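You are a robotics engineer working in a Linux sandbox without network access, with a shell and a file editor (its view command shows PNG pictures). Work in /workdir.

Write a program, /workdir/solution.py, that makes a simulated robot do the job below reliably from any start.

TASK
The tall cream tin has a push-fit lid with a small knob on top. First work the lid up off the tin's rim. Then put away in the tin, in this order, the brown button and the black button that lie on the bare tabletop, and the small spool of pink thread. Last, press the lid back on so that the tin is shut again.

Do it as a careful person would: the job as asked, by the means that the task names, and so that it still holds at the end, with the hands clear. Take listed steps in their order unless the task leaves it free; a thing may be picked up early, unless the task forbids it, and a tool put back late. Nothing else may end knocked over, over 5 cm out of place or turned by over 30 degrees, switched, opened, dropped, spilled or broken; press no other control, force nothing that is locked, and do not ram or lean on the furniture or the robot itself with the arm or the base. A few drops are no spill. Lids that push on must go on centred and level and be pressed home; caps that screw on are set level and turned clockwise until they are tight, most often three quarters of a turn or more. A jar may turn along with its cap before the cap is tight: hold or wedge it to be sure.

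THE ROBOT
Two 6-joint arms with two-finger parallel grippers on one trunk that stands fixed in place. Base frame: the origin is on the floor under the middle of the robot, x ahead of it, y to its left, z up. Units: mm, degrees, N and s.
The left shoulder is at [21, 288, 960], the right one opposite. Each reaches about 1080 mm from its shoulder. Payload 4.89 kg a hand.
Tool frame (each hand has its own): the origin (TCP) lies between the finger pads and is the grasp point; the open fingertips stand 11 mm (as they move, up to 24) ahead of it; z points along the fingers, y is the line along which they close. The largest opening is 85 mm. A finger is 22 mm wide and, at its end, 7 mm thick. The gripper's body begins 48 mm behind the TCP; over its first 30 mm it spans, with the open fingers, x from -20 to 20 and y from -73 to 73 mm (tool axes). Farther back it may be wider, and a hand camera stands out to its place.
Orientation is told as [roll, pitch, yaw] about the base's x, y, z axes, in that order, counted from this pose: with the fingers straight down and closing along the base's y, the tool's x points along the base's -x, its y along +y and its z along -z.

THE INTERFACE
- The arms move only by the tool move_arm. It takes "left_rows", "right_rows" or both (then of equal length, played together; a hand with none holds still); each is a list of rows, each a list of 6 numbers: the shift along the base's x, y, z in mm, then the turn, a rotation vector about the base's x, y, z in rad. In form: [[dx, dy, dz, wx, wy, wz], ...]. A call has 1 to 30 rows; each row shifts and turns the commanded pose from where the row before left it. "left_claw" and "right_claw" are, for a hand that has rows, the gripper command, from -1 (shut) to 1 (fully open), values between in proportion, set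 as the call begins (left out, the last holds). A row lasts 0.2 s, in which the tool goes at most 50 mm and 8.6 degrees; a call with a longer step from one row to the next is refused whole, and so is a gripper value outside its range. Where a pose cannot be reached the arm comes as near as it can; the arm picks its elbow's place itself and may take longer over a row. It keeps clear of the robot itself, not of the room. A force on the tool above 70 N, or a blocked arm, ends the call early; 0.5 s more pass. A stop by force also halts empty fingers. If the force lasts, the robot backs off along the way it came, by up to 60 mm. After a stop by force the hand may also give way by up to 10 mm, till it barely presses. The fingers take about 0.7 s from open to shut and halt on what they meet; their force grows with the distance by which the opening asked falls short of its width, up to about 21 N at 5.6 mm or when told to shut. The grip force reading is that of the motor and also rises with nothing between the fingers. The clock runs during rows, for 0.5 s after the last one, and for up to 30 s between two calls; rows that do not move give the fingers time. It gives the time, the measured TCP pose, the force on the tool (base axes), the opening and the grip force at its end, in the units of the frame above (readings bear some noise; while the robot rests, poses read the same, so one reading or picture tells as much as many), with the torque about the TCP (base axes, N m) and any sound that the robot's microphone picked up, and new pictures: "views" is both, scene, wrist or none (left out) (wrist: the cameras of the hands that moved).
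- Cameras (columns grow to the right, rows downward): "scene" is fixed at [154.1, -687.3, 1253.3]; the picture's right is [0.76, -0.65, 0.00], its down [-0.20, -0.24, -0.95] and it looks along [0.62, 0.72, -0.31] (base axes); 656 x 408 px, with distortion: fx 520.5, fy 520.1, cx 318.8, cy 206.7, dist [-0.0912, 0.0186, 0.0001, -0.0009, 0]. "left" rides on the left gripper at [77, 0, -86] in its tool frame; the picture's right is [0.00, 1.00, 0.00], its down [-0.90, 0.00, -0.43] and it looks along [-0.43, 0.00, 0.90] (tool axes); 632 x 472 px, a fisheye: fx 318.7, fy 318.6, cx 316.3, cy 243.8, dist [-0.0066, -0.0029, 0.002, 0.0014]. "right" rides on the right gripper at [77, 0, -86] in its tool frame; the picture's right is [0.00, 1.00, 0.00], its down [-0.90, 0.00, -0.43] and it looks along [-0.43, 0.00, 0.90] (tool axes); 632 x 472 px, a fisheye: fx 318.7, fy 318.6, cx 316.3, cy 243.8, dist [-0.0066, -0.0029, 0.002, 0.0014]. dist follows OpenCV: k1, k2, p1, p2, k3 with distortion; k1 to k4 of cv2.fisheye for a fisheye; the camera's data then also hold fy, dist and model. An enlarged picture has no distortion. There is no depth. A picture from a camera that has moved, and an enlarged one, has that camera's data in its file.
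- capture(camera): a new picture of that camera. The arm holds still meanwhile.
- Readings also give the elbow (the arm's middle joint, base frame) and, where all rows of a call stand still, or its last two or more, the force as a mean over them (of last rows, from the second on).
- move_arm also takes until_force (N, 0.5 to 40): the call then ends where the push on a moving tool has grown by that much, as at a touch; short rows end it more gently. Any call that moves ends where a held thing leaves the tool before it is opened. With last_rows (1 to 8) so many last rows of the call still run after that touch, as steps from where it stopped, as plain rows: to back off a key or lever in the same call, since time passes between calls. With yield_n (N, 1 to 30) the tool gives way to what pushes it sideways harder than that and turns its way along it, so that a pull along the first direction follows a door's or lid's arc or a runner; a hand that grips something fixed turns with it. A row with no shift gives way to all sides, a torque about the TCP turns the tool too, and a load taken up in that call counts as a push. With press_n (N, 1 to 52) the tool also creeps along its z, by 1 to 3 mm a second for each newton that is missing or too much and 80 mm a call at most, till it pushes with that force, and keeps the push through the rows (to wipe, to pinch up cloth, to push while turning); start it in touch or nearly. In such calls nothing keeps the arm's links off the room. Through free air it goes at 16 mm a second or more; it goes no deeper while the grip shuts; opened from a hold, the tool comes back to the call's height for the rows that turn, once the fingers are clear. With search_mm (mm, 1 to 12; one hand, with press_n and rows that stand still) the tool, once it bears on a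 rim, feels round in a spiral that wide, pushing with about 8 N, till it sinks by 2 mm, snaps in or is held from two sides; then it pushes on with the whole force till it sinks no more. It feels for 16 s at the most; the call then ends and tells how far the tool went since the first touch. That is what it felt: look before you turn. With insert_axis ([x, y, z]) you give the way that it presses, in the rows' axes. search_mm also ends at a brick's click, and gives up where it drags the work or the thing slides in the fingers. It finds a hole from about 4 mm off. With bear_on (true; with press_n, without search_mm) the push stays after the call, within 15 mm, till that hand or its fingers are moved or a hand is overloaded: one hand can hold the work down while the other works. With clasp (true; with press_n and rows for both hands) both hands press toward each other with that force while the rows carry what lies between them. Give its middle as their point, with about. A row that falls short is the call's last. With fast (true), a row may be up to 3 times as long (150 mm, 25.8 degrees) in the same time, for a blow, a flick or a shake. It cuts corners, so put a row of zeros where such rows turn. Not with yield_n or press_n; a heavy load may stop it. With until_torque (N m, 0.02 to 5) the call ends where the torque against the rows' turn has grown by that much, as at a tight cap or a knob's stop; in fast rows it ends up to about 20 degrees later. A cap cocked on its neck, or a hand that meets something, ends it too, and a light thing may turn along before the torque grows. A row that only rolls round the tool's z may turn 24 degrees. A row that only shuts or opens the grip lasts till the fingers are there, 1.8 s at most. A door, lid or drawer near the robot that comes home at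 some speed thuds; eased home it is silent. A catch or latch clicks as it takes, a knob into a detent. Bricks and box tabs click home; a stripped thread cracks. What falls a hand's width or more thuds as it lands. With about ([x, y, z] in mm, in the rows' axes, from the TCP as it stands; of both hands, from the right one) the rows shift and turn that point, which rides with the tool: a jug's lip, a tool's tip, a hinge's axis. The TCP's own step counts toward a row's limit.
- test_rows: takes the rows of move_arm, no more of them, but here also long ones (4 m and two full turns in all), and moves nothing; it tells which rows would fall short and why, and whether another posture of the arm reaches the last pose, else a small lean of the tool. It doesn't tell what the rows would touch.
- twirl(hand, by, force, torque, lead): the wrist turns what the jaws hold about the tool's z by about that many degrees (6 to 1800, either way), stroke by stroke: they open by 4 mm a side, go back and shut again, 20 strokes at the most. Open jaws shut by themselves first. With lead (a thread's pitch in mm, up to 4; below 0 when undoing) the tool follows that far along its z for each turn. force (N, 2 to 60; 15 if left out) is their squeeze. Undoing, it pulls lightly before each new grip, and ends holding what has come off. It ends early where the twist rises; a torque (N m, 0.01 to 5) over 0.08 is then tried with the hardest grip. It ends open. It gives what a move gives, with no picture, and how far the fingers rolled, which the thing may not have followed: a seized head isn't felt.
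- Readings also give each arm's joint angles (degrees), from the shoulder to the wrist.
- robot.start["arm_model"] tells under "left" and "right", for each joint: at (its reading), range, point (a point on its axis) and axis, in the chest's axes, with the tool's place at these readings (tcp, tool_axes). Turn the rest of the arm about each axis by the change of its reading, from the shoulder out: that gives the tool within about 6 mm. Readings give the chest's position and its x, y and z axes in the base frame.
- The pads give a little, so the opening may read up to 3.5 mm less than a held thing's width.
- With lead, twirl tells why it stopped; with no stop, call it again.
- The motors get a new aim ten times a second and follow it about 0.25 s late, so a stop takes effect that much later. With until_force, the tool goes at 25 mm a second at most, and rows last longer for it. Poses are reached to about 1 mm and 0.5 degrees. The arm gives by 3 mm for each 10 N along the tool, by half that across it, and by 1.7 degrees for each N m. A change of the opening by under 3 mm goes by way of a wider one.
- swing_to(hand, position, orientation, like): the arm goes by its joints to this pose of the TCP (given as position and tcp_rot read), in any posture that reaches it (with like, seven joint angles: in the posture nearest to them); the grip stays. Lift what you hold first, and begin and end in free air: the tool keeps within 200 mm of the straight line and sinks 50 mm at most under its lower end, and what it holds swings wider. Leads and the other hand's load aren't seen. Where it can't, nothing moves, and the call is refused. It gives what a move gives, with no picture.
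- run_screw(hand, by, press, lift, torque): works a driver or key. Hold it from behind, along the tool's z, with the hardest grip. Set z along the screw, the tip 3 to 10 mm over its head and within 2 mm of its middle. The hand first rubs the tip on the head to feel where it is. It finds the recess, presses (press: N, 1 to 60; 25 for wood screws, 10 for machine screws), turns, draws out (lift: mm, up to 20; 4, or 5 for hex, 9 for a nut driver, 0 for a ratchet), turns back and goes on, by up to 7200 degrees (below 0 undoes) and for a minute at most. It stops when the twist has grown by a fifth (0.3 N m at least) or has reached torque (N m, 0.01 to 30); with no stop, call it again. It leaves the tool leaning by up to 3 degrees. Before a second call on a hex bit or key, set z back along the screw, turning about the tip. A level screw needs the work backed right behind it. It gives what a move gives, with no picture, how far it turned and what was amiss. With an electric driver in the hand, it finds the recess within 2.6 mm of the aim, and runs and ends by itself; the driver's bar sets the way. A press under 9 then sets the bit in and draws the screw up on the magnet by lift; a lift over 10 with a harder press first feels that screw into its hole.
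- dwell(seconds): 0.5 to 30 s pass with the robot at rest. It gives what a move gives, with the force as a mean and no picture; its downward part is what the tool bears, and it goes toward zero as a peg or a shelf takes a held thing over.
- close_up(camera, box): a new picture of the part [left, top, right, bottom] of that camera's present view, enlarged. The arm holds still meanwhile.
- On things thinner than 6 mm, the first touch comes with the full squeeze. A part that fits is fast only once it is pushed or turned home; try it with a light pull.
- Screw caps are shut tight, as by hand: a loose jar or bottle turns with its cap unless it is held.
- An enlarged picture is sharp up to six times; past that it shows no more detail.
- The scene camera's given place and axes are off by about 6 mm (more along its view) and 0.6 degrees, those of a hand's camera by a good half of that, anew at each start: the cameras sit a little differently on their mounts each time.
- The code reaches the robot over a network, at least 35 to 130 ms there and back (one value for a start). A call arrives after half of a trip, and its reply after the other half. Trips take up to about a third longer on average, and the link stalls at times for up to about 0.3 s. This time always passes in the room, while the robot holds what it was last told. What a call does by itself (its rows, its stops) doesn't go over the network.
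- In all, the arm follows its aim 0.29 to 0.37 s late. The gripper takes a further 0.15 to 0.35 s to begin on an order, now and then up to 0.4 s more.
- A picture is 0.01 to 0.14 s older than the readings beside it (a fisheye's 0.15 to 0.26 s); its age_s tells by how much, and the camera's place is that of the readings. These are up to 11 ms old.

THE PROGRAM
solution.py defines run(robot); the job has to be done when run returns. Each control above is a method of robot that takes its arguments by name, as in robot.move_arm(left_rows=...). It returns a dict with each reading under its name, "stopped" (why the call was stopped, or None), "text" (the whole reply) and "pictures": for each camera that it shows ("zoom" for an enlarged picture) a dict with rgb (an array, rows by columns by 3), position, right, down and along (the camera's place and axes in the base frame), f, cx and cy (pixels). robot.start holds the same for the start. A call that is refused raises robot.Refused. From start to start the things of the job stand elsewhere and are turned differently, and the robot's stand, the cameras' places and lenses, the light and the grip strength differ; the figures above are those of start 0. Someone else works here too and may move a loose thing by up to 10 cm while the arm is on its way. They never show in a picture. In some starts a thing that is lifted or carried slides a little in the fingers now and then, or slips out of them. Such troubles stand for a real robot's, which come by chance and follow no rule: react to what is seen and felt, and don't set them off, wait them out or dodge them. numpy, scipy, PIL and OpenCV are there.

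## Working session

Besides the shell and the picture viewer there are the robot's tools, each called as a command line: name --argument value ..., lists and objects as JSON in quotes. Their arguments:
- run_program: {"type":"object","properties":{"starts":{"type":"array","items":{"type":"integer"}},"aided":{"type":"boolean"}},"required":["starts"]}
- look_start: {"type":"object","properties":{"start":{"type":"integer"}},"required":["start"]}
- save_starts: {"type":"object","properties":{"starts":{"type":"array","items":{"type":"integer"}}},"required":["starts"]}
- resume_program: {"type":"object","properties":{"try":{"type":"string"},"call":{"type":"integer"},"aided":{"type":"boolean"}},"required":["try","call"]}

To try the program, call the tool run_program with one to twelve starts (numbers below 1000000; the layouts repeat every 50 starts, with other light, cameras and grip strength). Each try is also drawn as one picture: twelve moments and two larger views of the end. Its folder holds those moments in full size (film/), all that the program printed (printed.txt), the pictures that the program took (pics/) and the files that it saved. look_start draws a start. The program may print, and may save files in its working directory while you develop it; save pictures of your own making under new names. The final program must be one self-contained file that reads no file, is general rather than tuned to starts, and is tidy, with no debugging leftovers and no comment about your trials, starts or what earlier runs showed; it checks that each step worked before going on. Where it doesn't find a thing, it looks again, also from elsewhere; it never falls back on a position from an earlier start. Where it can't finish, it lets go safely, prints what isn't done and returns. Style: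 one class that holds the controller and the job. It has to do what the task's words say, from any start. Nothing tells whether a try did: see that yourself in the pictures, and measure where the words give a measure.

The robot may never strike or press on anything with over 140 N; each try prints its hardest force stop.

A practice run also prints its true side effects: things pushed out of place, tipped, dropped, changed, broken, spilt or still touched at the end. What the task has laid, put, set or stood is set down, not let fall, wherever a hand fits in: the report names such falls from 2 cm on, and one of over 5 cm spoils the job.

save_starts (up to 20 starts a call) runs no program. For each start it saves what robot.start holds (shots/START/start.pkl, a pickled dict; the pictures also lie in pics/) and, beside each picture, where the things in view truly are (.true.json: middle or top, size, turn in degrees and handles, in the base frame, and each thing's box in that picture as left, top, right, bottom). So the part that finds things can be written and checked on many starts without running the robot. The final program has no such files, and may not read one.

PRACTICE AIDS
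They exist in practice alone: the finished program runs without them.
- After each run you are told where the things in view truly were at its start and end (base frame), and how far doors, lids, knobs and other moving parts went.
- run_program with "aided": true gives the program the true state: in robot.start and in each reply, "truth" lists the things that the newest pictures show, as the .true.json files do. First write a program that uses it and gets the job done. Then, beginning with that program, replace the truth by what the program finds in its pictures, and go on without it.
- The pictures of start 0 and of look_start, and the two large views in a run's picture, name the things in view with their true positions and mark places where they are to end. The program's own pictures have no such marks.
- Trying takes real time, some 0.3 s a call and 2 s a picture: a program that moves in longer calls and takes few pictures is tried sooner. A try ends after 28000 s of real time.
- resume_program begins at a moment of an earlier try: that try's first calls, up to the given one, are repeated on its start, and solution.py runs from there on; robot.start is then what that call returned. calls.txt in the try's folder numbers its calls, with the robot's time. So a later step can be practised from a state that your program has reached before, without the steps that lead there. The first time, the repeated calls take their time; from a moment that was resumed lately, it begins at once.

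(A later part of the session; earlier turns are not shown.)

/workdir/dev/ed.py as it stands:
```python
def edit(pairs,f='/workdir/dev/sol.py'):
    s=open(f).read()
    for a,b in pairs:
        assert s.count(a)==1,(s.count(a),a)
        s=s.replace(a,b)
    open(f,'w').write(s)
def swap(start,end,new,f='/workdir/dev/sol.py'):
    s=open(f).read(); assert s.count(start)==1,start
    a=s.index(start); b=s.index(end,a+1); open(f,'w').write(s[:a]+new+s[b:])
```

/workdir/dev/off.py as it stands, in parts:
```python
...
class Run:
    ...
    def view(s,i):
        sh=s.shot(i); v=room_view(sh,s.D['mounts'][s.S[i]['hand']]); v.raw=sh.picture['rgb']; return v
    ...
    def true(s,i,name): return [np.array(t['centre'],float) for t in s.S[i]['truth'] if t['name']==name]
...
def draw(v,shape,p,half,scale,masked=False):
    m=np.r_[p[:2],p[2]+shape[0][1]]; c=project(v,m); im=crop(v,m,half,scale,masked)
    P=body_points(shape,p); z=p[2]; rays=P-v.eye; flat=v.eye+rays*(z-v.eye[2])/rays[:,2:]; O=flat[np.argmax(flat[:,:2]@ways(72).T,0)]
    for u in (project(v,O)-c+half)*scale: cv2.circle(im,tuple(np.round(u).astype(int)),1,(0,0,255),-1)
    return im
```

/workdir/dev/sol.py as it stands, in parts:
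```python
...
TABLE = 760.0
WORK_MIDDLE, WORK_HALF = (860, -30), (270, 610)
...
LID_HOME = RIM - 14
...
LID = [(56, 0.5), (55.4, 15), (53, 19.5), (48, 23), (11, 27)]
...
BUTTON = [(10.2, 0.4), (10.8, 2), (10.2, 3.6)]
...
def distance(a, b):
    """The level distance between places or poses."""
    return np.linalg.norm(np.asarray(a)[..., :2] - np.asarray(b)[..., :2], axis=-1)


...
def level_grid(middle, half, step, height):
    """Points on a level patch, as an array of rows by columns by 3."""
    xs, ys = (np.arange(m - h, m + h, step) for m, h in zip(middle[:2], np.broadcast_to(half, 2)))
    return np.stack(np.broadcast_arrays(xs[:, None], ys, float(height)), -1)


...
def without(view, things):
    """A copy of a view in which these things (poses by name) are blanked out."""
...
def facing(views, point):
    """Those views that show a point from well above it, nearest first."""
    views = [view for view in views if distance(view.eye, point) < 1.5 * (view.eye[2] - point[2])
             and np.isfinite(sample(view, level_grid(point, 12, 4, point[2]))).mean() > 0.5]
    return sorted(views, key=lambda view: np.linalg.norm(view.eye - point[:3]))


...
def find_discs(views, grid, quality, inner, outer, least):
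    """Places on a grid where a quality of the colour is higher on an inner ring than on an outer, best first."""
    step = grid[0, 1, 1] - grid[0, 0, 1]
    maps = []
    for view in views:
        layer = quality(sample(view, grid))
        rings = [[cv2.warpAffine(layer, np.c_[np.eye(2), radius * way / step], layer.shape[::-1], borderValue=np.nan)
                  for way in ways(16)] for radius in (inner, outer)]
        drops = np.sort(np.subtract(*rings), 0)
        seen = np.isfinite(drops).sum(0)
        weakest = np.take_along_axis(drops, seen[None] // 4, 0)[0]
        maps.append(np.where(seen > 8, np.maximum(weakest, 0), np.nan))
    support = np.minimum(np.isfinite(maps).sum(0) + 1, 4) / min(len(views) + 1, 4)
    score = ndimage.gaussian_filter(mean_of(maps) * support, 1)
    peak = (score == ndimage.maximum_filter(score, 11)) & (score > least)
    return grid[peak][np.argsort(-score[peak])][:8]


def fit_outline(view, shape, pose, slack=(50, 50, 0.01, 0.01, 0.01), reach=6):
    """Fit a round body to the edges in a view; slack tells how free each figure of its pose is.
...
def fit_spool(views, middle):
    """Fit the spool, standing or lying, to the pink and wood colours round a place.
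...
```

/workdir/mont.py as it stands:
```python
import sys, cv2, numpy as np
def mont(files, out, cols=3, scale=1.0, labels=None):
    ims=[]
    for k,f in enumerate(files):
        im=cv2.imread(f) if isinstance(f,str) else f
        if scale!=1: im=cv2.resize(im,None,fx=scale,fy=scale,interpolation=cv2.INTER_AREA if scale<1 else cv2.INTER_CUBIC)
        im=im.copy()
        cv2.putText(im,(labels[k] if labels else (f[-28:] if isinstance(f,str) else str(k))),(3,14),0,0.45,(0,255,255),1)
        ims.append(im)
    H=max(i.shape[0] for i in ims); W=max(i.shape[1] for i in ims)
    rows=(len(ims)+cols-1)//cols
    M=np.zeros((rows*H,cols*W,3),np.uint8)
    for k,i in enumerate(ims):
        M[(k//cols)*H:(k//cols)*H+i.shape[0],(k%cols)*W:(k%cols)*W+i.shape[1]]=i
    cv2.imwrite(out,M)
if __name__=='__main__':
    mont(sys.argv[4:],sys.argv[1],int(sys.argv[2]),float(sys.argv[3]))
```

run_program --starts '[3,0,7,8]' --aided true

```text
start 3: the program ran to its end; ended at 233 s after 156 calls; force stops 0; side effects: none; picture: runs/013_start3/film.png
truly, at the start (base frame, mm): button tin middle [941.0, 35.0, 827.0], turned -131.0 degrees; button middle [766.0, -123.0, 762.0], turned 73.0 degrees; button middle [893.0, 295.0, 762.0], turned -4.0 degrees; thread spool middle [872.0, 339.0, 781.0], turned -22.0 degrees
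truly, at the end (base frame, mm): button tin middle [941.0, 35.0, 827.0], turned -131.0 degrees
truly, parts that move: presser lever turns from 0 (shut) to 70 (open) degrees: -0 at the start, -0 to -0 on the way, -0 at the end; zip tape turns from 0 (shut) to 100 (open) degrees: 0.3 at the start, 0.3 to 0.3 on the way, 0.3 at the end; zip tape turns from 0 (shut) to 100 (open) degrees: 0.2 at the start, 0.2 to 0.2 on the way, 0.2 at the end; zip tape turns from 0 (shut) to 100 (open) degrees: -0 at the start, -0 to -0 on the way, -0 at the end; zip tape turns from 0 (shut) to 100 (open) degrees: 0 at the start, 0 to 0 on the way, 0 at the end; zip tape turns from 0 (shut) to 100 (open) degrees: -0 at the start, -0 to -0 on the way, -0 at the end; zip tape turns from 0 (shut) to 100 (open) degrees: 0 at the start, 0 to 0 on the way, 0 at the end; zip tape turns from 0 (shut) to 100 (open) degrees: 0.1 at the start, 0.1 to 0.1 on the way, 0.1 at the end
slips 0 searches 0 seats 1 BIGERR 0 MISS 7 t 232.8 Done: both buttons and the spool are in the tin, and its lid is pressed home.

start 0: the program ran to its end; ended at 393 s after 249 calls; force stops 0; side effects: none; picture: runs/013_start0/film.png
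truly, at the start (base frame, mm): button tin middle [739.0, -301.0, 827.0], turned 22.0 degrees; button middle [700.0, 200.0, 762.0], turned -73.0 degrees; button middle [868.0, 132.0, 762.0], turned -104.0 degrees; thread spool middle [863.0, 277.0, 781.0], turned -152.0 degrees; lid middle [739.0, -301.0, 903.0], turned 22.0 degrees
truly, at the end (base frame, mm): button tin middle [738.0, -300.0, 827.0], turned 22.0 degrees; thread spool middle [747.0, -297.0, 779.0], turned -79.0 degrees; lid middle [738.0, -300.0, 903.0], turned 23.0 degrees
truly, parts that move: presser lever turns from 0 (shut) to 70 (open) degrees: -0 at the start, -0 to -0 on the way, -0 at the end; zip tape turns from 0 (shut) to 100 (open) degrees: 0.3 at the start, -0 to 0.3 on the way, 0.3 at the end; thread tension nut turns from -150 (shut) to 150 (open) degrees: 0 at the start, 0 to 0 on the way, 0 at the end; bobbin cover slides from 0 (shut) to 68 (open) mm: 0 at the start, 0 to 0 on the way, 0 at the end; needle bar slides from 0 (shut) to 23 (open) mm: 0 at the start, 0 to 0 on the way, 0 at the end; zip tape turns from 0 (shut) to 100 (open) degrees: -0 at the start, -0 to -0 on the way, -0 at the end; zip tape turns from 0 (shut) to 100 (open) degrees: 0.2 at the start, 0.2 to 0.2 on the way, 0.2 at the end; zip tape turns from 0 (shut) to 100 (open) degrees: 0.3 at the start, 0.3 to 0.3 on the way, 0.3 at the end
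slips 0 searches 3 seats 3 BIGERR 1 MISS 13 t 392.5 Done: both buttons and the spool are in the tin, and its lid is pressed home.

start 7: the program ran to its end; ended at 198 s after 130 calls; force stops 0; side effects: none; picture: runs/013_start7/film.png
truly, at the start (base frame, mm): button tin middle [748.0, -254.0, 827.0], turned -62.0 degrees; button middle [880.0, -130.0, 762.0], turned -105.0 degrees; button middle [697.0, 9.0, 762.0], turned 120.0 degrees; thread spool middle [656.0, 320.0, 781.0], turned 67.0 degrees; lid middle [748.0, -254.0, 903.0], turned -62.0 degrees
truly, at the end (base frame, mm): button tin middle [748.0, -254.0, 827.0], turned -62.0 degrees; button middle [730.0, -233.0, 766.0], turned -141.0 degrees; button middle [767.0, -272.0, 766.0], turned 112.0 degrees; thread spool middle [761.0, -266.0, 780.0], turned 41.0 degrees; lid middle [748.0, -254.0, 903.0], turned -63.0 degrees
truly, parts that move: zip tape turns from 0 (shut) to 100 (open) degrees: 0.3 at the start, 0.3 to 0.3 on the way, 0.3 at the end; presser lever turns from 0 (shut) to 70 (open) degrees: -0 at the start, -0 to -0 on the way, -0 at the end; zip tape turns from 0 (shut) to 100 (open) degrees: 0.3 at the start, 0.3 to 0.3 on the way, 0.3 at the end; zip tape turns from 0 (shut) to 100 (open) degrees: 0.2 at the start, 0.2 to 0.2 on the way, 0.2 at the end; zip tape turns from 0 (shut) to 100 (open) degrees: 0.1 at the start, 0.1 to 0.1 on the way, 0.1 at the end; zip tape turns from 0 (shut) to 100 (open) degrees: 0 at the start, 0 to 0 on the way, 0 at the end; zip tape turns from 0 (shut) to 100 (open) degrees: -0.1 at the start, -0.1 to -0.1 on the way, -0.1 at the end; zip tape turns from 0 (shut) to 100 (open) degrees: -0 at the start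, -0 to -0 on the way, -0 at the end
slips 0 searches 0 seats 1 BIGERR 0 MISS 5 t 198.4 Done: both buttons and the spool are in the tin, and its lid is pressed home.

start 8: the program ran to its end; ended at 231 s after 152 calls; force stops 0; side effects: none; picture: runs/013_start8/film.png
truly, at the start (base frame, mm): button tin middle [752.0, -392.0, 827.0], turned -99.0 degrees; button middle [854.0, -155.0, 762.0], turned -93.0 degrees; button middle [876.0, -4.0, 762.0], turned -9.0 degrees; thread spool middle [888.0, 125.0, 781.0], turned 20.0 degrees; lid middle [752.0, -392.0, 903.0], turned -99.0 degrees
truly, at the end (base frame, mm): button tin middle [753.0, -392.0, 827.0], turned -99.0 degrees; thread spool middle [731.0, -386.0, 780.0], turned 78.0 degrees; lid middle [753.0, -392.0, 903.0], turned -99.0 degrees
truly, parts that move: presser lever turns from 0 (shut) to 70 (open) degrees: -0 at the start, -0 to -0 on the way, -0 at the end; zip tape turns from 0 (shut) to 100 (open) degrees: 0.3 at the start, 0.3 to 0.3 on the way, 0.3 at the end; thread tension nut turns from -150 (shut) to 150 (open) degrees: 0 at the start, 0 to 0 on the way, 0 at the end; bobbin cover slides from 0 (shut) to 68 (open) mm: 0 at the start, 0 to 0 on the way, 0 at the end; needle bar slides from 0 (shut) to 23 (open) mm: 0 at the start, 0 to 0 on the way, 0 at the end; presser bar slides from 0 (shut) to 12 (open) mm: -0 at the start, -0 to -0 on the way, -0 at the end; sprung presser shoe slides from 0 (shut) to 6 (open) mm: -0 at the start, -0 to -0 on the way, -0 at the end; roller foot turns from 0 (shut) to 360 (open) degrees: 0 at the start, 0 to 0 on the way, 0 at the end
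slips 0 searches 0 seats 1 BIGERR 0 MISS 4 t 230.6 Done: both buttons and the spool are in the tin, and its lid is pressed home.
```

```bash
cd /workdir && grep -n "MISS\|BIGERR\|lid fit\|-> False\|search\|left the" runs/013_*/trace.txt | cut -c6-200
```

```text
013_start0/trace.txt:3: 26   30.6     spot #7x8 spool MISS [[863.0, 277.0, 781.0]]
013_start0/trace.txt:4: 26   30.6     spot #7x8 black button [1116.1 -108.1  760.    -0.    -0. ] err [ 248.1 -240.1] tz 762.0 tilt 0 BIGERR
013_start0/trace.txt:5: 26   30.6     spot #7x8 brown button MISS [[700.0, 200.0, 762.0], [868.0, 132.0, 762.0]]
013_start0/trace.txt:29: 47   70.5      spot #10x1 brown button MISS [[700.0, 200.0, 762.0], [868.0, 132.0, 762.0]]
013_start0/trace.txt:31: 50   73.8      spot #11x1 spool MISS [[863.0, 277.0, 781.0]]
013_start0/trace.txt:32: 50   73.8      spot #11x1 brown button MISS [[700.0, 200.0, 762.0], [868.0, 132.0, 762.0]]
013_start0/trace.txt:68: 78  120.8   set_down -> False
013_start0/trace.txt:69: 78  120.8   search ['black button', '[806.4  55.5 802.9 -26.   -0.1   0. ]']
013_start0/trace.txt:70: 85  131.1      spot #16x2 tin MISS [[739.0, -301.0, 827.0]]
013_start0/trace.txt:76: 92  143.6      spot #18x1 spool MISS [[863.0, 277.0, 781.0]]
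013_start0/trace.txt:87: 98  153.6   lower_into_tin -> False
013_start0/trace.txt:88: 98  153.6   search ['black button', '[814.   61.  930.   32.7   2.1   1.5]']
013_start0/trace.txt:89:106  168.4      spot #20x2 tin MISS [[739.0, -301.0, 827.0]]
013_start0/trace.txt:139:154  253.6   lower_into_tin -> False
013_start0/trace.txt:140:154  253.6   search ['spool', '[ 746.6 -241.9  960.9   13.9    0.2    0.3]']
013_start0/trace.txt:145:164  269.0      spot #30x1 tin MISS [[739.0, -301.0, 827.0]]
013_start0/trace.txt:147:167  272.3      spot #31x1 tin MISS [[739.0, -301.0, 827.0]]
013_start0/trace.txt:169:185  302.4      spot #34x1 tin MISS [[739.0, -300.0, 827.0]]
013_start0/trace.txt:179:      lid fit [ 0.9  2.7  0.8 -3.5  3.8] 0.9 at [ 739.5 -382.3  913.2] [([740.0, -384.0, 934.0], 3)]
013_start0/trace.txt:181:192  313.2   seat_lid -> False
013_start0/trace.txt:193:204  329.3      spot #37x1 tin MISS [[739.0, -300.0, 827.0]]
013_start0/trace.txt:203:      lid fit [ 0.6 -0.2  0.3 -8.6  3.3] 0.6 at [ 739.6 -384.6  913.4] [([739.0, -385.0, 929.0], 3)]
013_start0/trace.txt:205:211  340.1   seat_lid -> False
013_start0/trace.txt:217:223  356.4      spot #40x1 tin MISS [[739.0, -300.0, 827.0]]
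013_start0/trace.txt:228:      lid fit [ 0.5  1.   1.3 -2.   0.6] 0.94 at [ 739.4 -383.3  914.8] [([740.0, -384.0, 936.0], 1)]
013_start3/trace.txt:30: 52   75.2      spot #11x1 brown button MISS [[855.0, -119.0, 762.0], [893.0, 295.0, 762.0]]
013_start3/trace.txt:32: 57   85.5      spot #12x1 tin MISS [[941.0, 35.0, 827.0]]
013_start3/trace.txt:34: 60   88.4      spot #13x1 tin MISS [[941.0, 35.0, 827.0]]
013_start3/trace.txt:53: 78  115.9      spot #15x1 tin MISS [[941.0, 35.0, 827.0]]
013_start3/trace.txt:77: 97  143.8      spot #18x1 lid MISS [[844.0, 175.0, 782.0]]
013_start3/trace.txt:121:131  197.1      spot #23x1 tin MISS [[941.0, 35.0, 827.0]]
013_start3/trace.txt:123:134  199.9      spot #24x1 tin MISS [[941.0, 35.0, 827.0]]
013_start3/trace.txt:133:      lid fit [ 0.3  0.   0.2 -0.9 -0.1] 0.61 at [961.7 118.2 913.1] [([962.0, 118.0, 934.0], 0)]
013_start7/trace.txt:10: 29   38.2      spot #8x1 brown button MISS [[880.0, -130.0, 762.0], [697.0, 9.0, 762.0]]
013_start7/trace.txt:12: 32   40.2      spot #9x1 brown button MISS [[880.0, -130.0, 762.0], [697.0, 9.0, 762.0]]
013_start7/trace.txt:30: 47   66.8      spot #10x1 tin MISS [[748.0, -254.0, 827.0]]
013_start7/trace.txt:32: 50   69.8      spot #11x1 tin MISS [[748.0, -254.0, 827.0]]
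013_start7/trace.txt:96:108  167.5      spot #20x1 tin MISS [[748.0, -254.0, 827.0]]
013_start7/trace.txt:107:      lid fit [ 0.1  0.2  0.9 -2.6 -0.4] 0.92 at [ 752.8 -339.2  913.4] [([752.0, -339.0, 935.0], 0)]
013_start8/trace.txt:3: 26   28.8     spot #7x8 spool MISS [[888.0, 125.0, 781.0]]
013_start8/trace.txt:31: 50   67.6      spot #11x1 black button MISS [[854.0, -155.0, 762.0], [876.0, -4.0, 762.0]]
013_start8/trace.txt:54: 70   99.0      spot #14x1 spool MISS [[888.0, 125.0, 781.0]]
013_start8/trace.txt:115:127  197.1      spot #22x1 tin MISS [[752.0, -392.0, 827.0]]
013_start8/trace.txt:125:      lid fit [-0.   0.3 -0.5 -2.1  0.3] 1.0 at [ 738.7 -475.   912.3] [([739.0, -475.0, 933.0], 0)]
```

View /workdir/runs/013_start0/film.png

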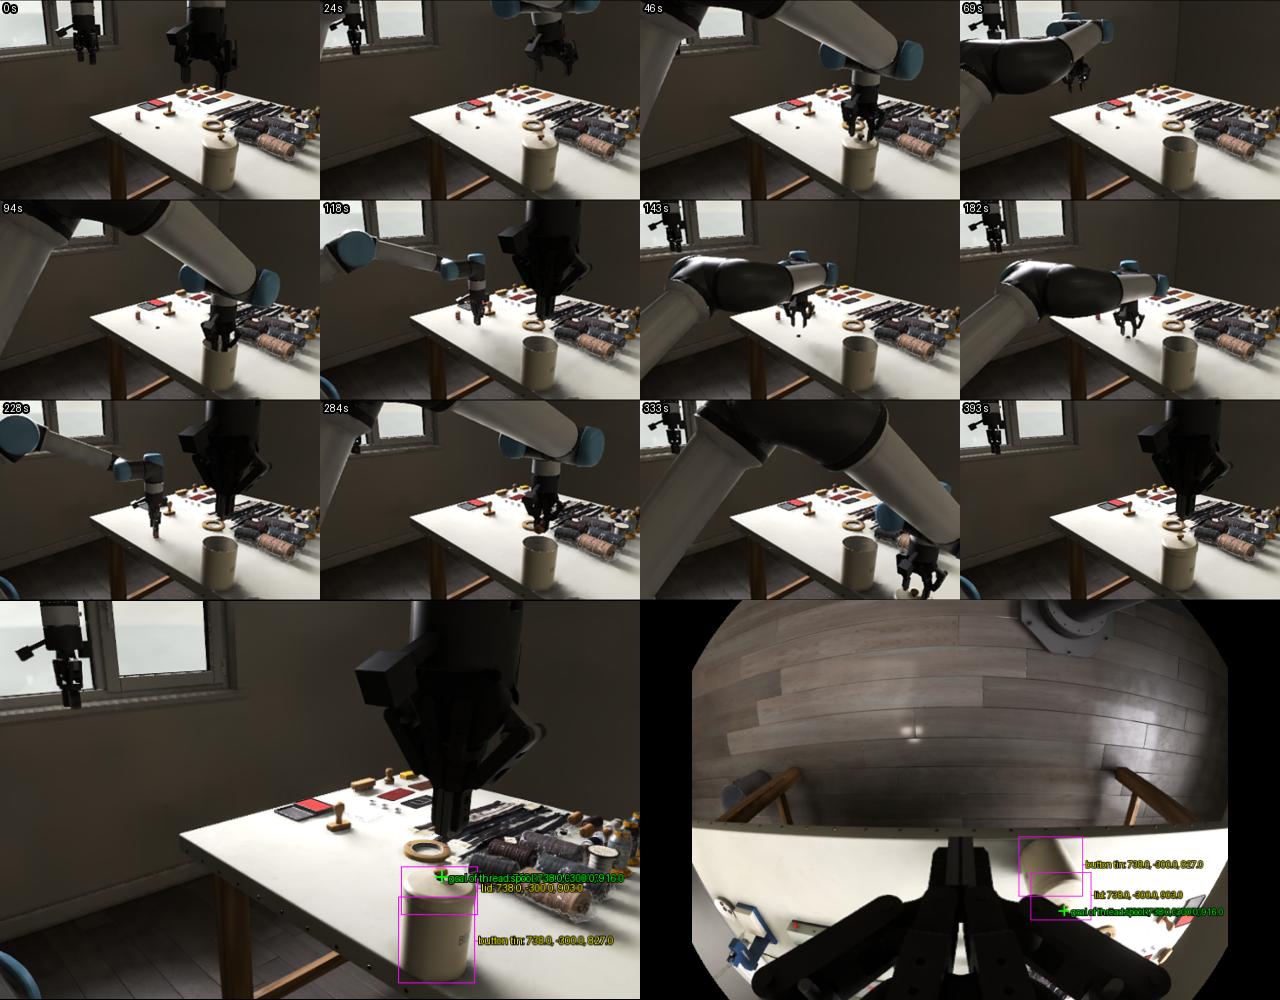

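```bash
cd /workdir && sed -n '58,69p;78,88p;128,142p;170,250p' runs/013_start0/trace.txt | cut -c1-200 | sed 's/  */ /g'
```

```text
 71 110.4 close_on [{'name': 'black button', 'hand': 'left', 'pose': '[868.7 131.2 784.2 -19.7 0. -0. ]', 'tilt': 0.0, 'width': 22, 'cost': 16.4}]
 72 112.2 . l [ -2. 1.6 -38. ] [866.7 131.7 790.9 -19.2 0.1 0.3] w 39.5 F [-0.2, 0.9, -0.8] T [0.0, -0.01, 0.04] 
 73 113.8 . l [ 1. 0.3 -12.7] [866.9 131.9 782.5 -19.8 -0.1 -0.1] w 39.5 F [-0.2, -0.9, 1.1] T [0.02, 0.01, 0.01] stopped in row 4 (left hand): the force 
 74 114.8 . l [0. 0. 1.9] [867.6 131.4 784.4 -19.8 -0.2 -0. ] w 39.5 F [0.7, -0.3, 0.4] T [0.03, -0.02, -0.02] 
 75 116.8 . l [0. 0. 0.] [867.6 131.5 784.7 -19.8 0.2 -0.4] w 22.0 F [0.11, 0.02, 0.39] T [0.0, 0.0, -0.05] 
 75 116.8 set_down 
 75 116.8 plan_set_down -> ['[806. 56. 760.]', '[806. 56. 784.2 -26. 0. -0. ]']
 76 118.2 . l [ 0. 0. 20.] [866.7 131.8 804.1 -19.8 0.2 -0.4] w 22.0 F [0.0, -0.1, -0.1] T [0.03, -0.02, -0.03] 
 77 119.8 . l [-60.7 -75.8 0.6] [807.7 54.8 805.8 -25.6 -0.1 0.6] w 6.7 F [-0.6, 0.0, -0.4] T [0.02, 0.01, 0.0] 
 78 120.8 . l [-1.7 1.2 -7.6] [806.4 55.5 802.9 -26. -0.1 0. ] w 0.0 F [0.0, 1.2, 0.6] T [0.03, 0.01, 0.01] stopped in row 1 (left hand): the held t 
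 78 120.8 set_down -> False
 78 120.8 search ['black button', '[806.4 55.5 802.9 -26. -0.1 0. ]']
 92 143.6 close_on [{'name': 'black button', 'hand': 'right', 'pose': '[813. 62.2 784.2 32.6 0. 0. ]', 'tilt': 0.0, 'width': 22, 'cost': 4.4}]
 93 145.2 . r [ -1.9 0.4 -36.3] [812.3 63.7 793.8 32.7 0.2 0.1] w 40.2 F [0.3, 0.5, 0.0] T [-0.01, 0.01, -0.03] 
 94 146.2 . r [ 0.4 -1.4 -1.6] [813.3 62.1 791.5 32.7 -0.1 -0.2] w 40.2 F [-0.4, 0.2, 0.2] T [-0.01, -0.01, 0.04] 
 95 147.8 . r [ -0.6 0.2 -13.3] [813.1 61.8 782.6 32.7 -0.1 -0.2] w 40.2 F [-0.1, -0.5, 0.8] T [0.03, 0.01, 0.01] stopped in row 4 (right hand): the force 
 96 148.8 . r [0. 0. 1.9] [813.2 61.9 784.5 32.7 -0.1 -0.2] w 40.2 F [-1.3, 0.1, 0.5] T [0.0, -0.01, -0.01] 
 97 150.9 . r [0. 0. 0.] [813.1 61.9 784.6 32.7 -0.2 -0.2] w 21.7 F [-0.02, -0.08, 0.21] T [0.03, 0.0, 0.03] 
 97 150.9 lower_into_tin 
 97 150.9 plan_release -> [ 739. -301. 874.8 9.9 0. 0. ]
 98 153.6 . r [ 0. 0. 162.4] [814. 61. 930. 32.7 2.1 1.5] w 0.0 F [0.4, 0.2, -0.2] T [-0.02, 0.0, 0.02] stopped in row 9 (right hand): the held thud
 98 153.6 lower_into_tin -> False
 98 153.6 search ['black button', '[814. 61. 930. 32.7 2.1 1.5]']
141 228.2 plan_grasp -> {'name': 'spool', 'hand': 'right', 'pose': '[794. 68. 805.4 33.6 0. 0. ]', 'tilt': 0.0, 'width': 28, 'cost': 5.6}
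146 238.9 spot #26x1 spool [798.3 64.7 781.5 0. -0. ] err [-0.7 -0.3] tz 781.0 tilt 0
149 242.0 spot #27x1 spool [799.7 65.1 781.5 0. -0. ] err [0.7 0.1] tz 781.0 tilt 0
149 242.0 close_on [{'name': 'spool', 'hand': 'right', 'pose': '[794. 68. 805.4 33.6 0. 0. ]', 'tilt': 0.0, 'width': 28, 'cost': 5.6}]
150 243.6 . r [ 4.9 -3.8 -19.5] [799.3 64.6 832.1 33.8 -0.2 0.2] w 48.1 F [0.3, 0.9, 0.6] T [-0.01, 0.0, -0.01] 
151 245.8 . r [ 0.4 0.5 -26.7] [800.9 64.6 804.4 33.3 0.2 -0.1] w 48.1 F [0.6, 0.0, 0.1] T [-0.01, 0.03, 0.01] 
152 248.0 . r [0. 0. 0.] [800.9 64.6 804.5 33.3 0.2 -0.1] w 27.7 F [0.09, -0.16, 0.12] T [-0.02, -0.01, -0.03] 
152 248.0 lower_into_tin 
152 248.0 plan_release -> [ 738.3 -300.6 877.2 10. 0. 0. ]
153 250.4 . r [ 0. 0. 154.5] [803.1 65. 957.8 33.3 1.7 0.9] w 27.7 F [0.0, 0.1, -0.4] T [0.01, 0.01, 0.02] 
154 253.6 . r [ -64.8 -365.6 1.2] [ 746.6 -241.9 960.9 13.9 0.2 0.3] w 0.3 F [-0.1, 1.1, 1.4] T [-0.09, 0.03, -0.03] stopped in row 13 (right hand): the held thud
154 253.6 lower_into_tin -> False
154 253.6 search ['spool', '[ 746.6 -241.9 960.9 13.9 0.2 0.3]']
161 262.9 spot #29x2 tin [ 738.6 -301.3 760. 0. -0. ] err [-0.4 -0.3] tz 827.0 tilt 0
161 262.9 spot #29x2 spool [705. -76.1 774. -46.5 77. ] err [-2. 0.9] tz 774.0 tilt 90
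185 302.4 spot #34x1 lid [ 697.4 -471.9 760. 0. -0. ] err [-0.6 0.1] tz 782.0 tilt 0
185 302.4 close_on [{'name': 'lid', 'hand': 'right', 'pose': '[ 698. -472. 812.4 -4.7 0. -0. ]', 'tilt': 0.0, 'width': 21, 'cost': 4.2}]
186 303.8 . r [ -0.2 0.8 -17.6] [ 698. -472.5 840. -4.6 0. 0.2] w 48.2 F [-0.4, -0.4, -0.2] T [0.01, 0.02, 0.0] 
187 306.0 . r [ -0.6 0.6 -27.6] [ 696.9 -471.9 812.1 -5.1 -0.4 -0.2] w 48.2 F [0.8, 0.2, -0.5] T [0.0, 0.02, -0.03] 
188 308.2 . r [0. 0. 0.] [ 696.9 -471.9 812.1 -5.1 -0.4 -0.1] w 20.6 F [0.14, 0.16, 0.0] T [0.01, 0.01, -0.01] 
188 308.2 seat_lid 
189 310.6 . r [ 0. 0. 153.3] [ 698.2 -471.9 967. -5.1 -0.4 -0.2] w 20.6 F [0.0, -0.8, -0.9] T [0.01, 0.0, 0.01] 
190 312.2 . r [40.8 86.9 -1.6] [ 738.5 -384.9 964.6 10.2 0.4 0.1] w 20.6 F [0.2, 0.3, -0.5] T [-0.02, -0.03, 0.01] 
191 313.2 . r [0. 0. 0.] [ 738.5 -385.1 964.7 10.2 0.5 0.1] w 20.6 F [-0.13, 0.28, -0.56] T [0.0, 0.02, 0.01] 
 lid fit [ 0.9 2.7 0.8 -3.5 3.8] 0.9 at [ 739.5 -382.3 913.2] [([740.0, -384.0, 934.0], 3)]
192 313.2 spot #35x1 tin [ 738.1 -299.5 760. -0. -0. ] err [-0.9 0.5] tz 827.0 tilt 0
192 313.2 seat_lid -> False
192 313.2 set_down 
192 313.2 plan_set_down -> ['[ 770. -472. 760.]', '[ 770. -472. 812.4 -4.2 0. -0. ]']
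193 314.7 . r [ 0. 0. 20.] [ 738.5 -384.8 984.4 10.2 0.5 0.1] w 20.6 F [-0.1, 0.0, -1.3] T [0.0, 0.01, 0.01] 
194 316.3 . r [ 31.5 -87.2 0.3] [ 769.1 -472. 985.3 -4.2 -0.2 0.2] w 20.6 F [-0.1, -0.8, -1.3] T [-0.01, 0.0, 0.0] 
195 318.7 . r [ 0.9 0. -158.9] [ 770.8 -472.1 826.7 -4.2 0.1 -0.1] w 20.6 F [-0.4, 0.0, -0.8] T [0.01, 0.02, 0.01] 
196 320.4 . r [ -0.8 0.1 -20.3] [ 770.5 -473. 815.3 -4.2 0.1 -0. ] w 20.6 F [0.4, 0.1, 0.0] T [0.0, -0.01, 0.0] stopped in row 5 (right hand): the force 
197 322.4 . r [0. 0. 0.] [ 770.5 -473.1 815.4 -4.2 0.1 -0. ] w 48.5 F [-0.16, 0.15, -0.03] T [0.01, -0.04, 0.02] 
197 322.4 pick_up ['lid', ['right']]
197 322.4 plan_grasp -> {'name': 'lid', 'hand': 'right', 'pose': '[ 770. -472. 812.4 -4.2 0. -0. ]', 'tilt': 0.0, 'width': 21, 'cost': 4.2}
201 326.4 spot #36x1 tin [ 737.7 -298.2 760. -0. 0. ] err [-1.3 1.8] tz 827.0 tilt 0
201 326.4 spot #36x1 lid [ 770.6 -472.3 760. 0. -0. ] err [-1.4 0.7] tz 782.0 tilt 0
204 329.3 spot #37x1 tin MISS [[739.0, -300.0, 827.0]]
204 329.3 spot #37x1 lid [ 771.4 -473. 760. 0. -0. ] err [-0.6 -0. ] tz 782.0 tilt 0
204 329.3 close_on [{'name': 'lid', 'hand': 'right', 'pose': '[ 770. -472. 812.4 -4.2 0. -0. ]', 'tilt': 0.0, 'width': 21, 'cost': 4.2}]
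205 330.8 . r [ 0.9 -0.7 -18.8] [ 771.5 -473. 839.2 -4.2 -0.3 0. ] w 48.5 F [0.2, -0.3, 0.0] T [-0.03, 0.02, -0.02] 
206 333.0 . r [ -0.1 -0. -26.8] [ 771.2 -473.9 812.5 -4.2 0.3 0.1] w 48.5 F [1.2, -1.1, 0.6] T [-0.02, 0.0, -0.01] 
207 335.1 . r [0. 0. 0.] [ 771.2 -473.9 812.6 -4.2 0.4 0.2] w 20.7 F [0.04, 0.08, 0.36] T [0.04, -0.01, -0.02] 
207 335.1 seat_lid 
208 337.6 . r [ 0. 0. 152.8] [ 770.6 -474.5 964.9 -4.2 0.3 0.2] w 21.1 F [-0.2, -0.8, 0.2] T [0.06, 0.01, 0.02] 
209 339.1 . r [-31.6 89.5 0.5] [ 738.9 -384.3 965.6 10. -0.1 -0. ] w 21.1 F [0.1, -0.1, -1.5] T [0.0, -0.03, 0.02] 
210 340.1 . r [0. 0. 0.] [ 739. -384.3 965.4 10.2 -0.1 -0.2] w 21.1 F [0.33, 0.2, -0.82] T [-0.04, -0.01, 0.0] 
 lid fit [ 0.6 -0.2 0.3 -8.6 3.3] 0.6 at [ 739.6 -384.6 913.4] [([739.0, -385.0, 929.0], 3)]
211 340.1 spot #38x1 tin [ 738. -299.2 760. -0. -0. ] err [-1. 0.8] tz 827.0 tilt 0
211 340.1 seat_lid -> False
211 340.1 set_down 
211 340.1 plan_set_down -> ['[ 710. -472. 760.]', '[ 710. -472. 812.4 -4.6 0. -0. ]']
212 341.6 . r [ 0. 0. 20.] [ 737.9 -383.4 984.9 10.2 -0.1 -0.2] w 21.1 F [-0.2, 0.6, -0.1] T [-0.03, -0.02, 0.05] 
213 343.2 . r [-27.9 -88.6 0.5] [ 711.1 -471.8 987.1 -4.5 0.1 -0. ] w 21.1 F [-0.1, -0.2, -0.5] T [0.0, -0.01, -0.02] 
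214 345.8 . r [ -1.1 -0.2 -160.7] [ 709.3 -473.2 825.2 -4.5 0.1 -0. ] w 21.1 F [0.6, -0.4, -0.8] T [-0.01, 0.0, 0.05] 
215 347.1 . r [ 0.7 1.2 -18.8] [ 709.5 -473.1 820.3 -4.6 0.1 0.1] w 20.7 F [0.6, -0.8, -0.9] T [0.02, -0.01, 0.03] stopped in row 3 (right hand): the force 
216 349.3 . r [0. 0. 0.] [ 709.5 -473.3 820.5 -4.6 0.1 0.1] w 47.6 F [-0.17, -0.24, 0.08] T [-0.01, -0.01, 0.01] 
216 349.3 pick_up ['lid', ['right']]
216 349.3 plan_grasp -> {'name': 'lid', 'hand': 'right', 'pose': '[ 710. -472. 812.4 -4.6 0. -0. ]', 'tilt': 0.0, 'width': 21, 'cost': 4.2}
220 353.3 spot #39x1 tin [ 737.9 -299.1 760. 0. 0. ] err [-1.1 0.9] tz 827.0 tilt 0
220 353.3 spot #39x1 lid [ 708.3 -472.9 760. 0. -0. ] err [-1.7 0.1] tz 782.0 tilt 0
223 356.4 spot #40x1 tin MISS [[739.0, -300.0, 827.0]]
223 356.4 spot #40x1 lid [ 709. -472.7 760. 0. -0. ] err [-1. 0.3] tz 782.0 tilt 0
223 356.4 close_on [{'name': 'lid', 'hand': 'right', 'pose': '[ 710. -472. 812.4 -4.6 0. -0. ]', 'tilt': 0.0, 'width': 21, 'cost': 4.2}]
224 357.8 . r [ 0.8 -1.3 -20.7] [ 710.1 -473.4 838.4 -4.6 0.1 0.1] w 47.6 F [-0.1, -0.3, 0.4] T [0.0, -0.02, 0.02] 
225 358.8 . r [-1.1 0.7 -0. ] [ 709.4 -472.5 838.5 -4.5 0.1 0.1] w 47.6 F [-0.4, -0.3, 0.5] T [-0.01, 0.02, 0.0] 
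226 361.0 . r [ -0.4 -0.2 -26.1] [ 709.1 -472.4 811.9 -4.5 -0.2 -0.3] w 47.6 F [0.8, -0.3, 0.0] T [0.01, 0.04, 0.01] 
227 362.9 . r [0. 0. 0.] [ 709.1 -472.4 811.8 -4.5 -0.2 -0.3] w 20.8 F [-0.05, 0.22, 0.04] T [-0.05, 0.03, -0.01] 
227 362.9 seat_lid 
228 365.3 . r [ 0. 0. 153.6] [ 707.8 -473. 964.7 -4.5 -0.2 -0.3] w 20.8 F [0.8, 0.1, -0.5] T [0.04, 0.0, 0.01] 
229 366.9 . r [31.2 88. 0.7] [ 739.1 -384.1 966. 9.6 -0.2 0.5] w 20.8 F [0.6, 1.2, -1.1] T [0.02, 0.0, 0.02] 
230 367.9 . r [0. 0. 0.] [ 738.9 -384.4 965.9 9.6 -0.2 0.5] w 20.8 F [0.26, -0.08, -1.03] T [-0.02, -0.01, -0.03] 
 lid fit [ 0.5 1. 1.3 -2. 0.6] 0.94 at [ 739.4 -383.3 914.8] [([740.0, -384.0, 936.0], 1)]
231 367.9 spot #41x1 tin [ 738.1 -299. 760. -0. -0. ] err [-0.9 1. ] tz 827.0 tilt 0
232 369.9 . r [-1.5 84.8 -5.8] [ 737.6 -299.7 960.1 10.1 -0.2 -0.2] w 20.8 F [-0.1, 0.0, -0.8] T [-0.01, -0.01, -0.01] 
233 371.0 . r [ -0.2 0.1 -10. ] [ 737.2 -299. 949.5 10.1 0.1 0. ] w 20.8 F [-0.4, 1.1, -0.8] T [0.01, 0.0, 0.0] 
234 372.0 . r [ 0.2 -0.6 0.6] [ 738. -299.8 950.4 10.1 0.3 0.2] w 20.8 F [-0.2, 0.1, -0.5] T [0.01, 0.01, 0.01] 
235 373.0 . r [-0.6 0.2 -0.3] [ 736.8 -299.7 950.3 10.1 -0.1 -0.2] w 20.8 F [0.5, 0.1, -0.4] T [-0.01, 0.0, 0.0] 
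236 374.0 . r [ 0.6 0.1 -0.2] [ 738. -299.4 949.8 10.1 -0.1 -0.2] w 20.8 F [0.8, -0.5, -0.9] T [-0.02, -0.02, 0.0] 
237 375.0 . r [-0.6 -0.2 0.3] [ 737.1 -299.2 950.1 9.6 0.2 0.1] w 20.8 F [-0.1, 1.1, -0.5] T [0.01, -0.01, -0.01] 
238 376.0 . r [ 0.3 -0.4 -0. ] [ 737.9 -300.2 949.9 10.1 -0.1 -0.2] w 20.8 F [0.8, -0.4, -0.7] T [-0.01, 0.01, -0.02] 
239 377.6 . r [ -0.5 0.6 -13.8] [ 737.2 -299.8 936.1 10.1 0.2 0.1] w 20.8 F [0.4, -0.3, -0.9] T [0.0, -0.01, -0.01] 
240 379.1 . r [ 0. 0. -14.] [ 737.5 -300. 933.3 10.1 0.2 0. ] w 20.8 F [0.2, -0.6, 1.8] T [-0.07, -0.08, 0.02] stopped in row 4 (right hand): the force snap
241 381.1 . r [0. 0. 0.] [ 737.5 -300. 933.3 10.1 -0.2 0.4] w 48.3 F [-0.22, -0.02, -0.16] T [-0.02, -0.02, -0.02] 
241 381.1 press_lid ['right']
242 382.5 . r [ 0. 0. 30.] [ 737.4 -299.8 961.9 10.1 -0.2 0.4] w 48.3 F [-0.9, -0.2, -0.7] T [0.03, 0.04, 0.0] 
243 383.5 . r [0. 0. 0.] [ 737.4 -299.8 961.8 10.1 -0.2 0.4] w 48.3 F [-0.33, -0.05, -0.19] T [-0.01, 0.0, 0.01] 
244 383.5 spot #42x1 lid [ 737.6 -299.6 881. 0. -0. ] err [-0.4 0.4] tz 903.0 tilt 0
245 385.9 . r [0. 0. 0.] [ 737.4 -299.8 961.8 10.1 -0.2 0.4] w 0.2 F [0.08, -0.03, 0.02] T [0.02, 0.01, 0.02] 
246 386.9 . r [0.2 0.2 1.1] [ 737.5 -299.7 963.9 10.1 -0. -0.3] w 0.2 F [0.0, -0.1, 0.3] T [-0.01, -0.02, -0.03] 
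247 389.1 . r [ 0.1 0.1 -25. ] [ 737.8 -298.7 948.6 10.1 0.2 0. ] w 0.2 F [0.1, 0.2, 1.0] T [0.01, 0.02, 0.02] stopped in row 7 (right hand): the force 
Done: both buttons and the spool are in the tin, and its lid is pressed home.
```

```bash
cd /workdir && cat > dev/t9.py <<'E'
from off import *
ims=[];lab=[]
r=Run('013_start0')
for i in (0,1,2,3,10,11):
    v=r.view(i); ims.append(v.raw[...,::-1]); lab.append(f's0 {i}')
r=Run('013_start7'); ims.append(r.view(8).raw[...,::-1]); lab.append('s7 8')
r=Run('013_start8'); ims.append(r.view(11).raw[...,::-1]); lab.append('s8 11');ims.append(r.view(2).raw[...,::-1]); lab.append('s8 2')
mont(ims,'view/a.jpg',3,.85,lab)
E
python3 dev/t9.py
```

```text
(no output)
```

View /workdir/view/a.jpg

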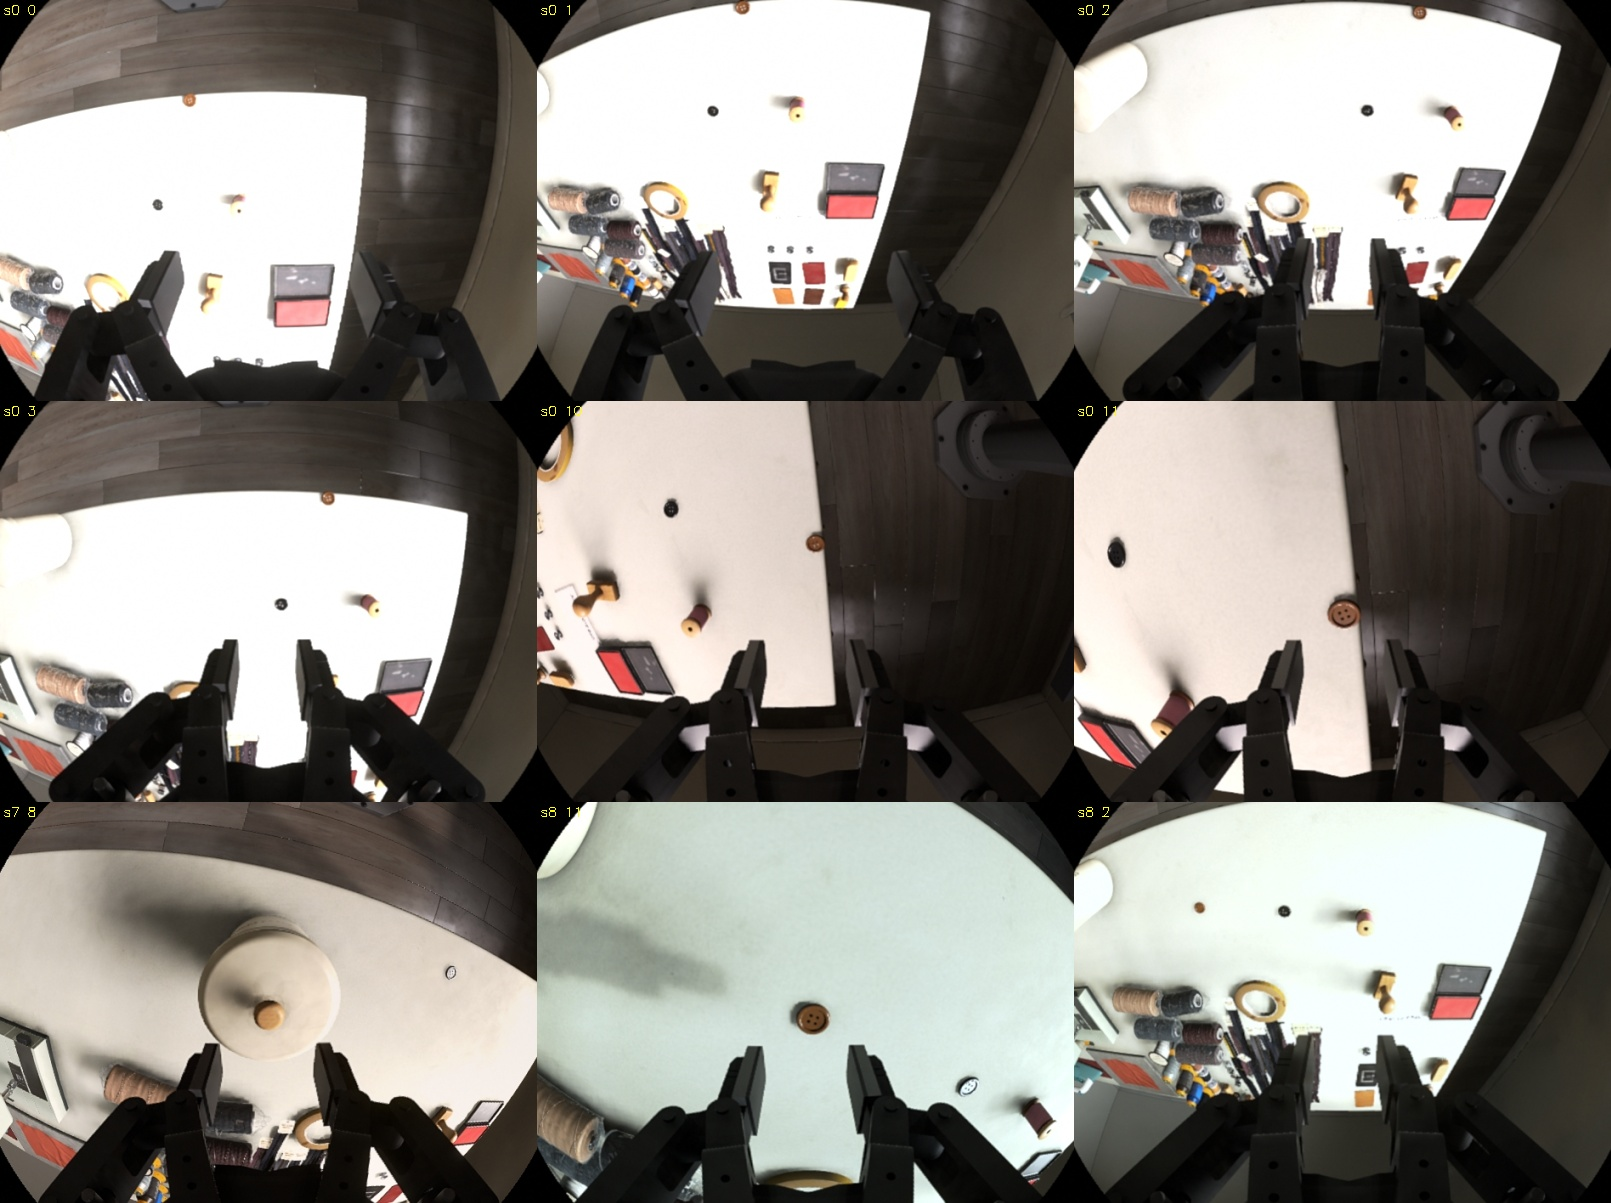

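```bash
cd /workdir && PYTHONPATH=dev python3 - <<'E'
from ed import *
edit([("seen[None] // 4, 0)[0]","3 * seen[None] // 8, 0)[0]"),
("    return grid[peak][np.argsort(-score[peak])][:8]","    find_discs.s = np.sort(score[peak])[::-1]\n    return grid[peak][np.argsort(-score[peak])][:8]")])
E
cat > dev/t10.py <<'E'
from off import *
for n in sys.argv[1:]:
    r=Run(n); V=[r.view(i) for i in range(8)]; T=r.D['truth']; tin=np.array(T[0]['centre'],float); sp=np.array(T[3]['centre'],float)
    at={'tin':np.r_[tin[:2],TABLE,0,0],'lid':np.r_[tin[:2],LID_HOME,0,0]}
    W=[without(v,at) for v in V]; print(n,[t['centre'][:2] for t in T[:4]])
    P=find_discs(W,level_grid(WORK_MIDDLE,WORK_HALF,2,TABLE+16),pinkness,5,30,.02)
    for p,s in list(zip(P,find_discs.s))[:5]:
        near=facing(W,p)[:3]
        if near: print('  spool',p[:2],s.round(2),*fit_spool(near,p),[round(fit_spool([v],p)[1],2) for v in near] if distance(p,sp)<20 else '')
    at['spool']=np.r_[sp,0,0]; W=[without(v,at) for v in V]
    P=find_discs(W,level_grid(WORK_MIDDLE,WORK_HALF,2,TABLE+2),darkness,8,15,.15)
    for p,s in list(zip(P,find_discs.s))[:5]:
        print('  button',p[:2],s.round(2),[round(float(fit_outline(v,BUTTON,np.r_[p[:2],TABLE,0,0])[1]),2) for v in facing(W,p)[:3]])
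E
python3 dev/t10.py 013_start0 013_start8 013_start7
cat > dev/t11.py <<'E'
from off import *
ims=[]
for n,i in [('013_start0',35),('013_start0',38),('013_start0',41),('013_start3',25),('013_start7',21),('013_start8',23)]:
    r=Run(n); v=r.view(i); t=r.true(i,'lid')[0]; p=np.r_[t[:2],t[2]-22,0,0]; ims.append(draw(v,LID,p,135,2))
mont(ims,'view/a.jpg',3,1)
E
python3 dev/t11.py
```

```text
013_start0 [[739.0, -301.0], [700.0, 200.0], [868.0, 132.0], [863.0, 277.0]]
  spool [856. 272.] 0.29 [862.59 275.52 781.5    0.    -0.  ] 0.1817178111906593 [np.float64(-0.3), np.float64(0.48), np.float64(0.38)]
  spool [1056.  340.] 0.21 [1068.68  348.3   774.     -2.59   89.96] -0.13644695429174208 
  spool [1058.  430.] 0.2 [1070.2   414.29  774.    -34.19   83.25] -0.202669927289708 
  spool [1048.  -14.] 0.07 [1062.65    3.85  774.     89.99    1.3 ] -0.3718188323035109 
  spool [1034. -294.] 0.07 [1075.87 -329.35  774.     86.35  -25.36] -0.3014349297695719 
  button [1116. -110.] 0.66 [0.71, 0.76, 0.72]
  button [866. 132.] 0.61 [0.97, 1.0, 1.0]
  button [698. 198.] 0.31 [0.84, 0.94, 0.88]
  button [1058.  342.] 0.3 [0.58, 0.56, 0.44]
  button [1120.  -32.] 0.3 [0.49, 0.53, 0.32]
013_start8 [[752.0, -392.0], [854.0, -155.0], [876.0, -4.0], [888.0, 125.0]]
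  spool [1058.  288.] 0.24 [1065.77  303.15  774.     -8.25   89.62] 0.009450146175616094 
  spool [1062.  376.] 0.22 [1065.14  362.41  774.      0.8    90.  ] -0.07271947238104406 
  spool [882. 118.] 0.21 [885.83 121.52 781.5    0.    -0.  ] 0.19578187290980478 [np.float64(0.27), np.float64(0.6), np.float64(-0.25)]
  spool [1096.  290.] 0.08 [1097.7   301.94  774.     -1.97   89.98] 0.010702591976712255 
  spool [1052.  -54.] 0.07 [1051.74  -54.68  774.    -86.85  -23.6 ] -0.6063736448148496 
  button [876.  -6.] 0.75 [1.0, 1.0, 1.0]
  button [1118. -162.] 0.68 [0.57, 0.78, 0.74]
  button [ 854. -158.] 0.57 [1.0, 1.0, 1.0]
  button [1022. -636.] 0.37 [0.56, 0.46]
  button [1120.  -80.] 0.3 [0.54, 0.6, 0.57]
013_start7 [[748.0, -254.0], [880.0, -130.0], [697.0, 9.0], [656.0, 320.0]]
  spool [656. 314.] 0.23 [654.99 321.23 781.5    0.    -0.  ] 0.49435090150183825 [np.float64(0.5), np.float64(0.61), np.float64(0.39)]
  spool [1008.  292.] 0.22 [1018.2   303.87  774.     -7.47   89.69] -0.018115127078304386 
  spool [1058.  292.] 0.21 [1051.35  304.02  774.     -7.42   89.69] -0.0327607168185386 
  spool [1060.  378.] 0.2 [1050.79  364.9   774.     -5.81   89.81] 0.03238554155166107 
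  spool [1008.  374.] 0.19 [1018.79  364.09  774.     -3.15   89.94] -0.11345750662344439 
  button [696.  10.] 0.89 [1.0, 0.96, 1.0]
  button [ 880. -130.] 0.61 [0.99, 1.0, 1.0]
  button [1122. -180.] 0.39 [0.76, 0.88, 0.62]
  button [ 970. -634.] 0.38 [0.6, 0.53, 0.79]
  button [1064. -158.] 0.33 [0.66, 0.67, 0.81]
```

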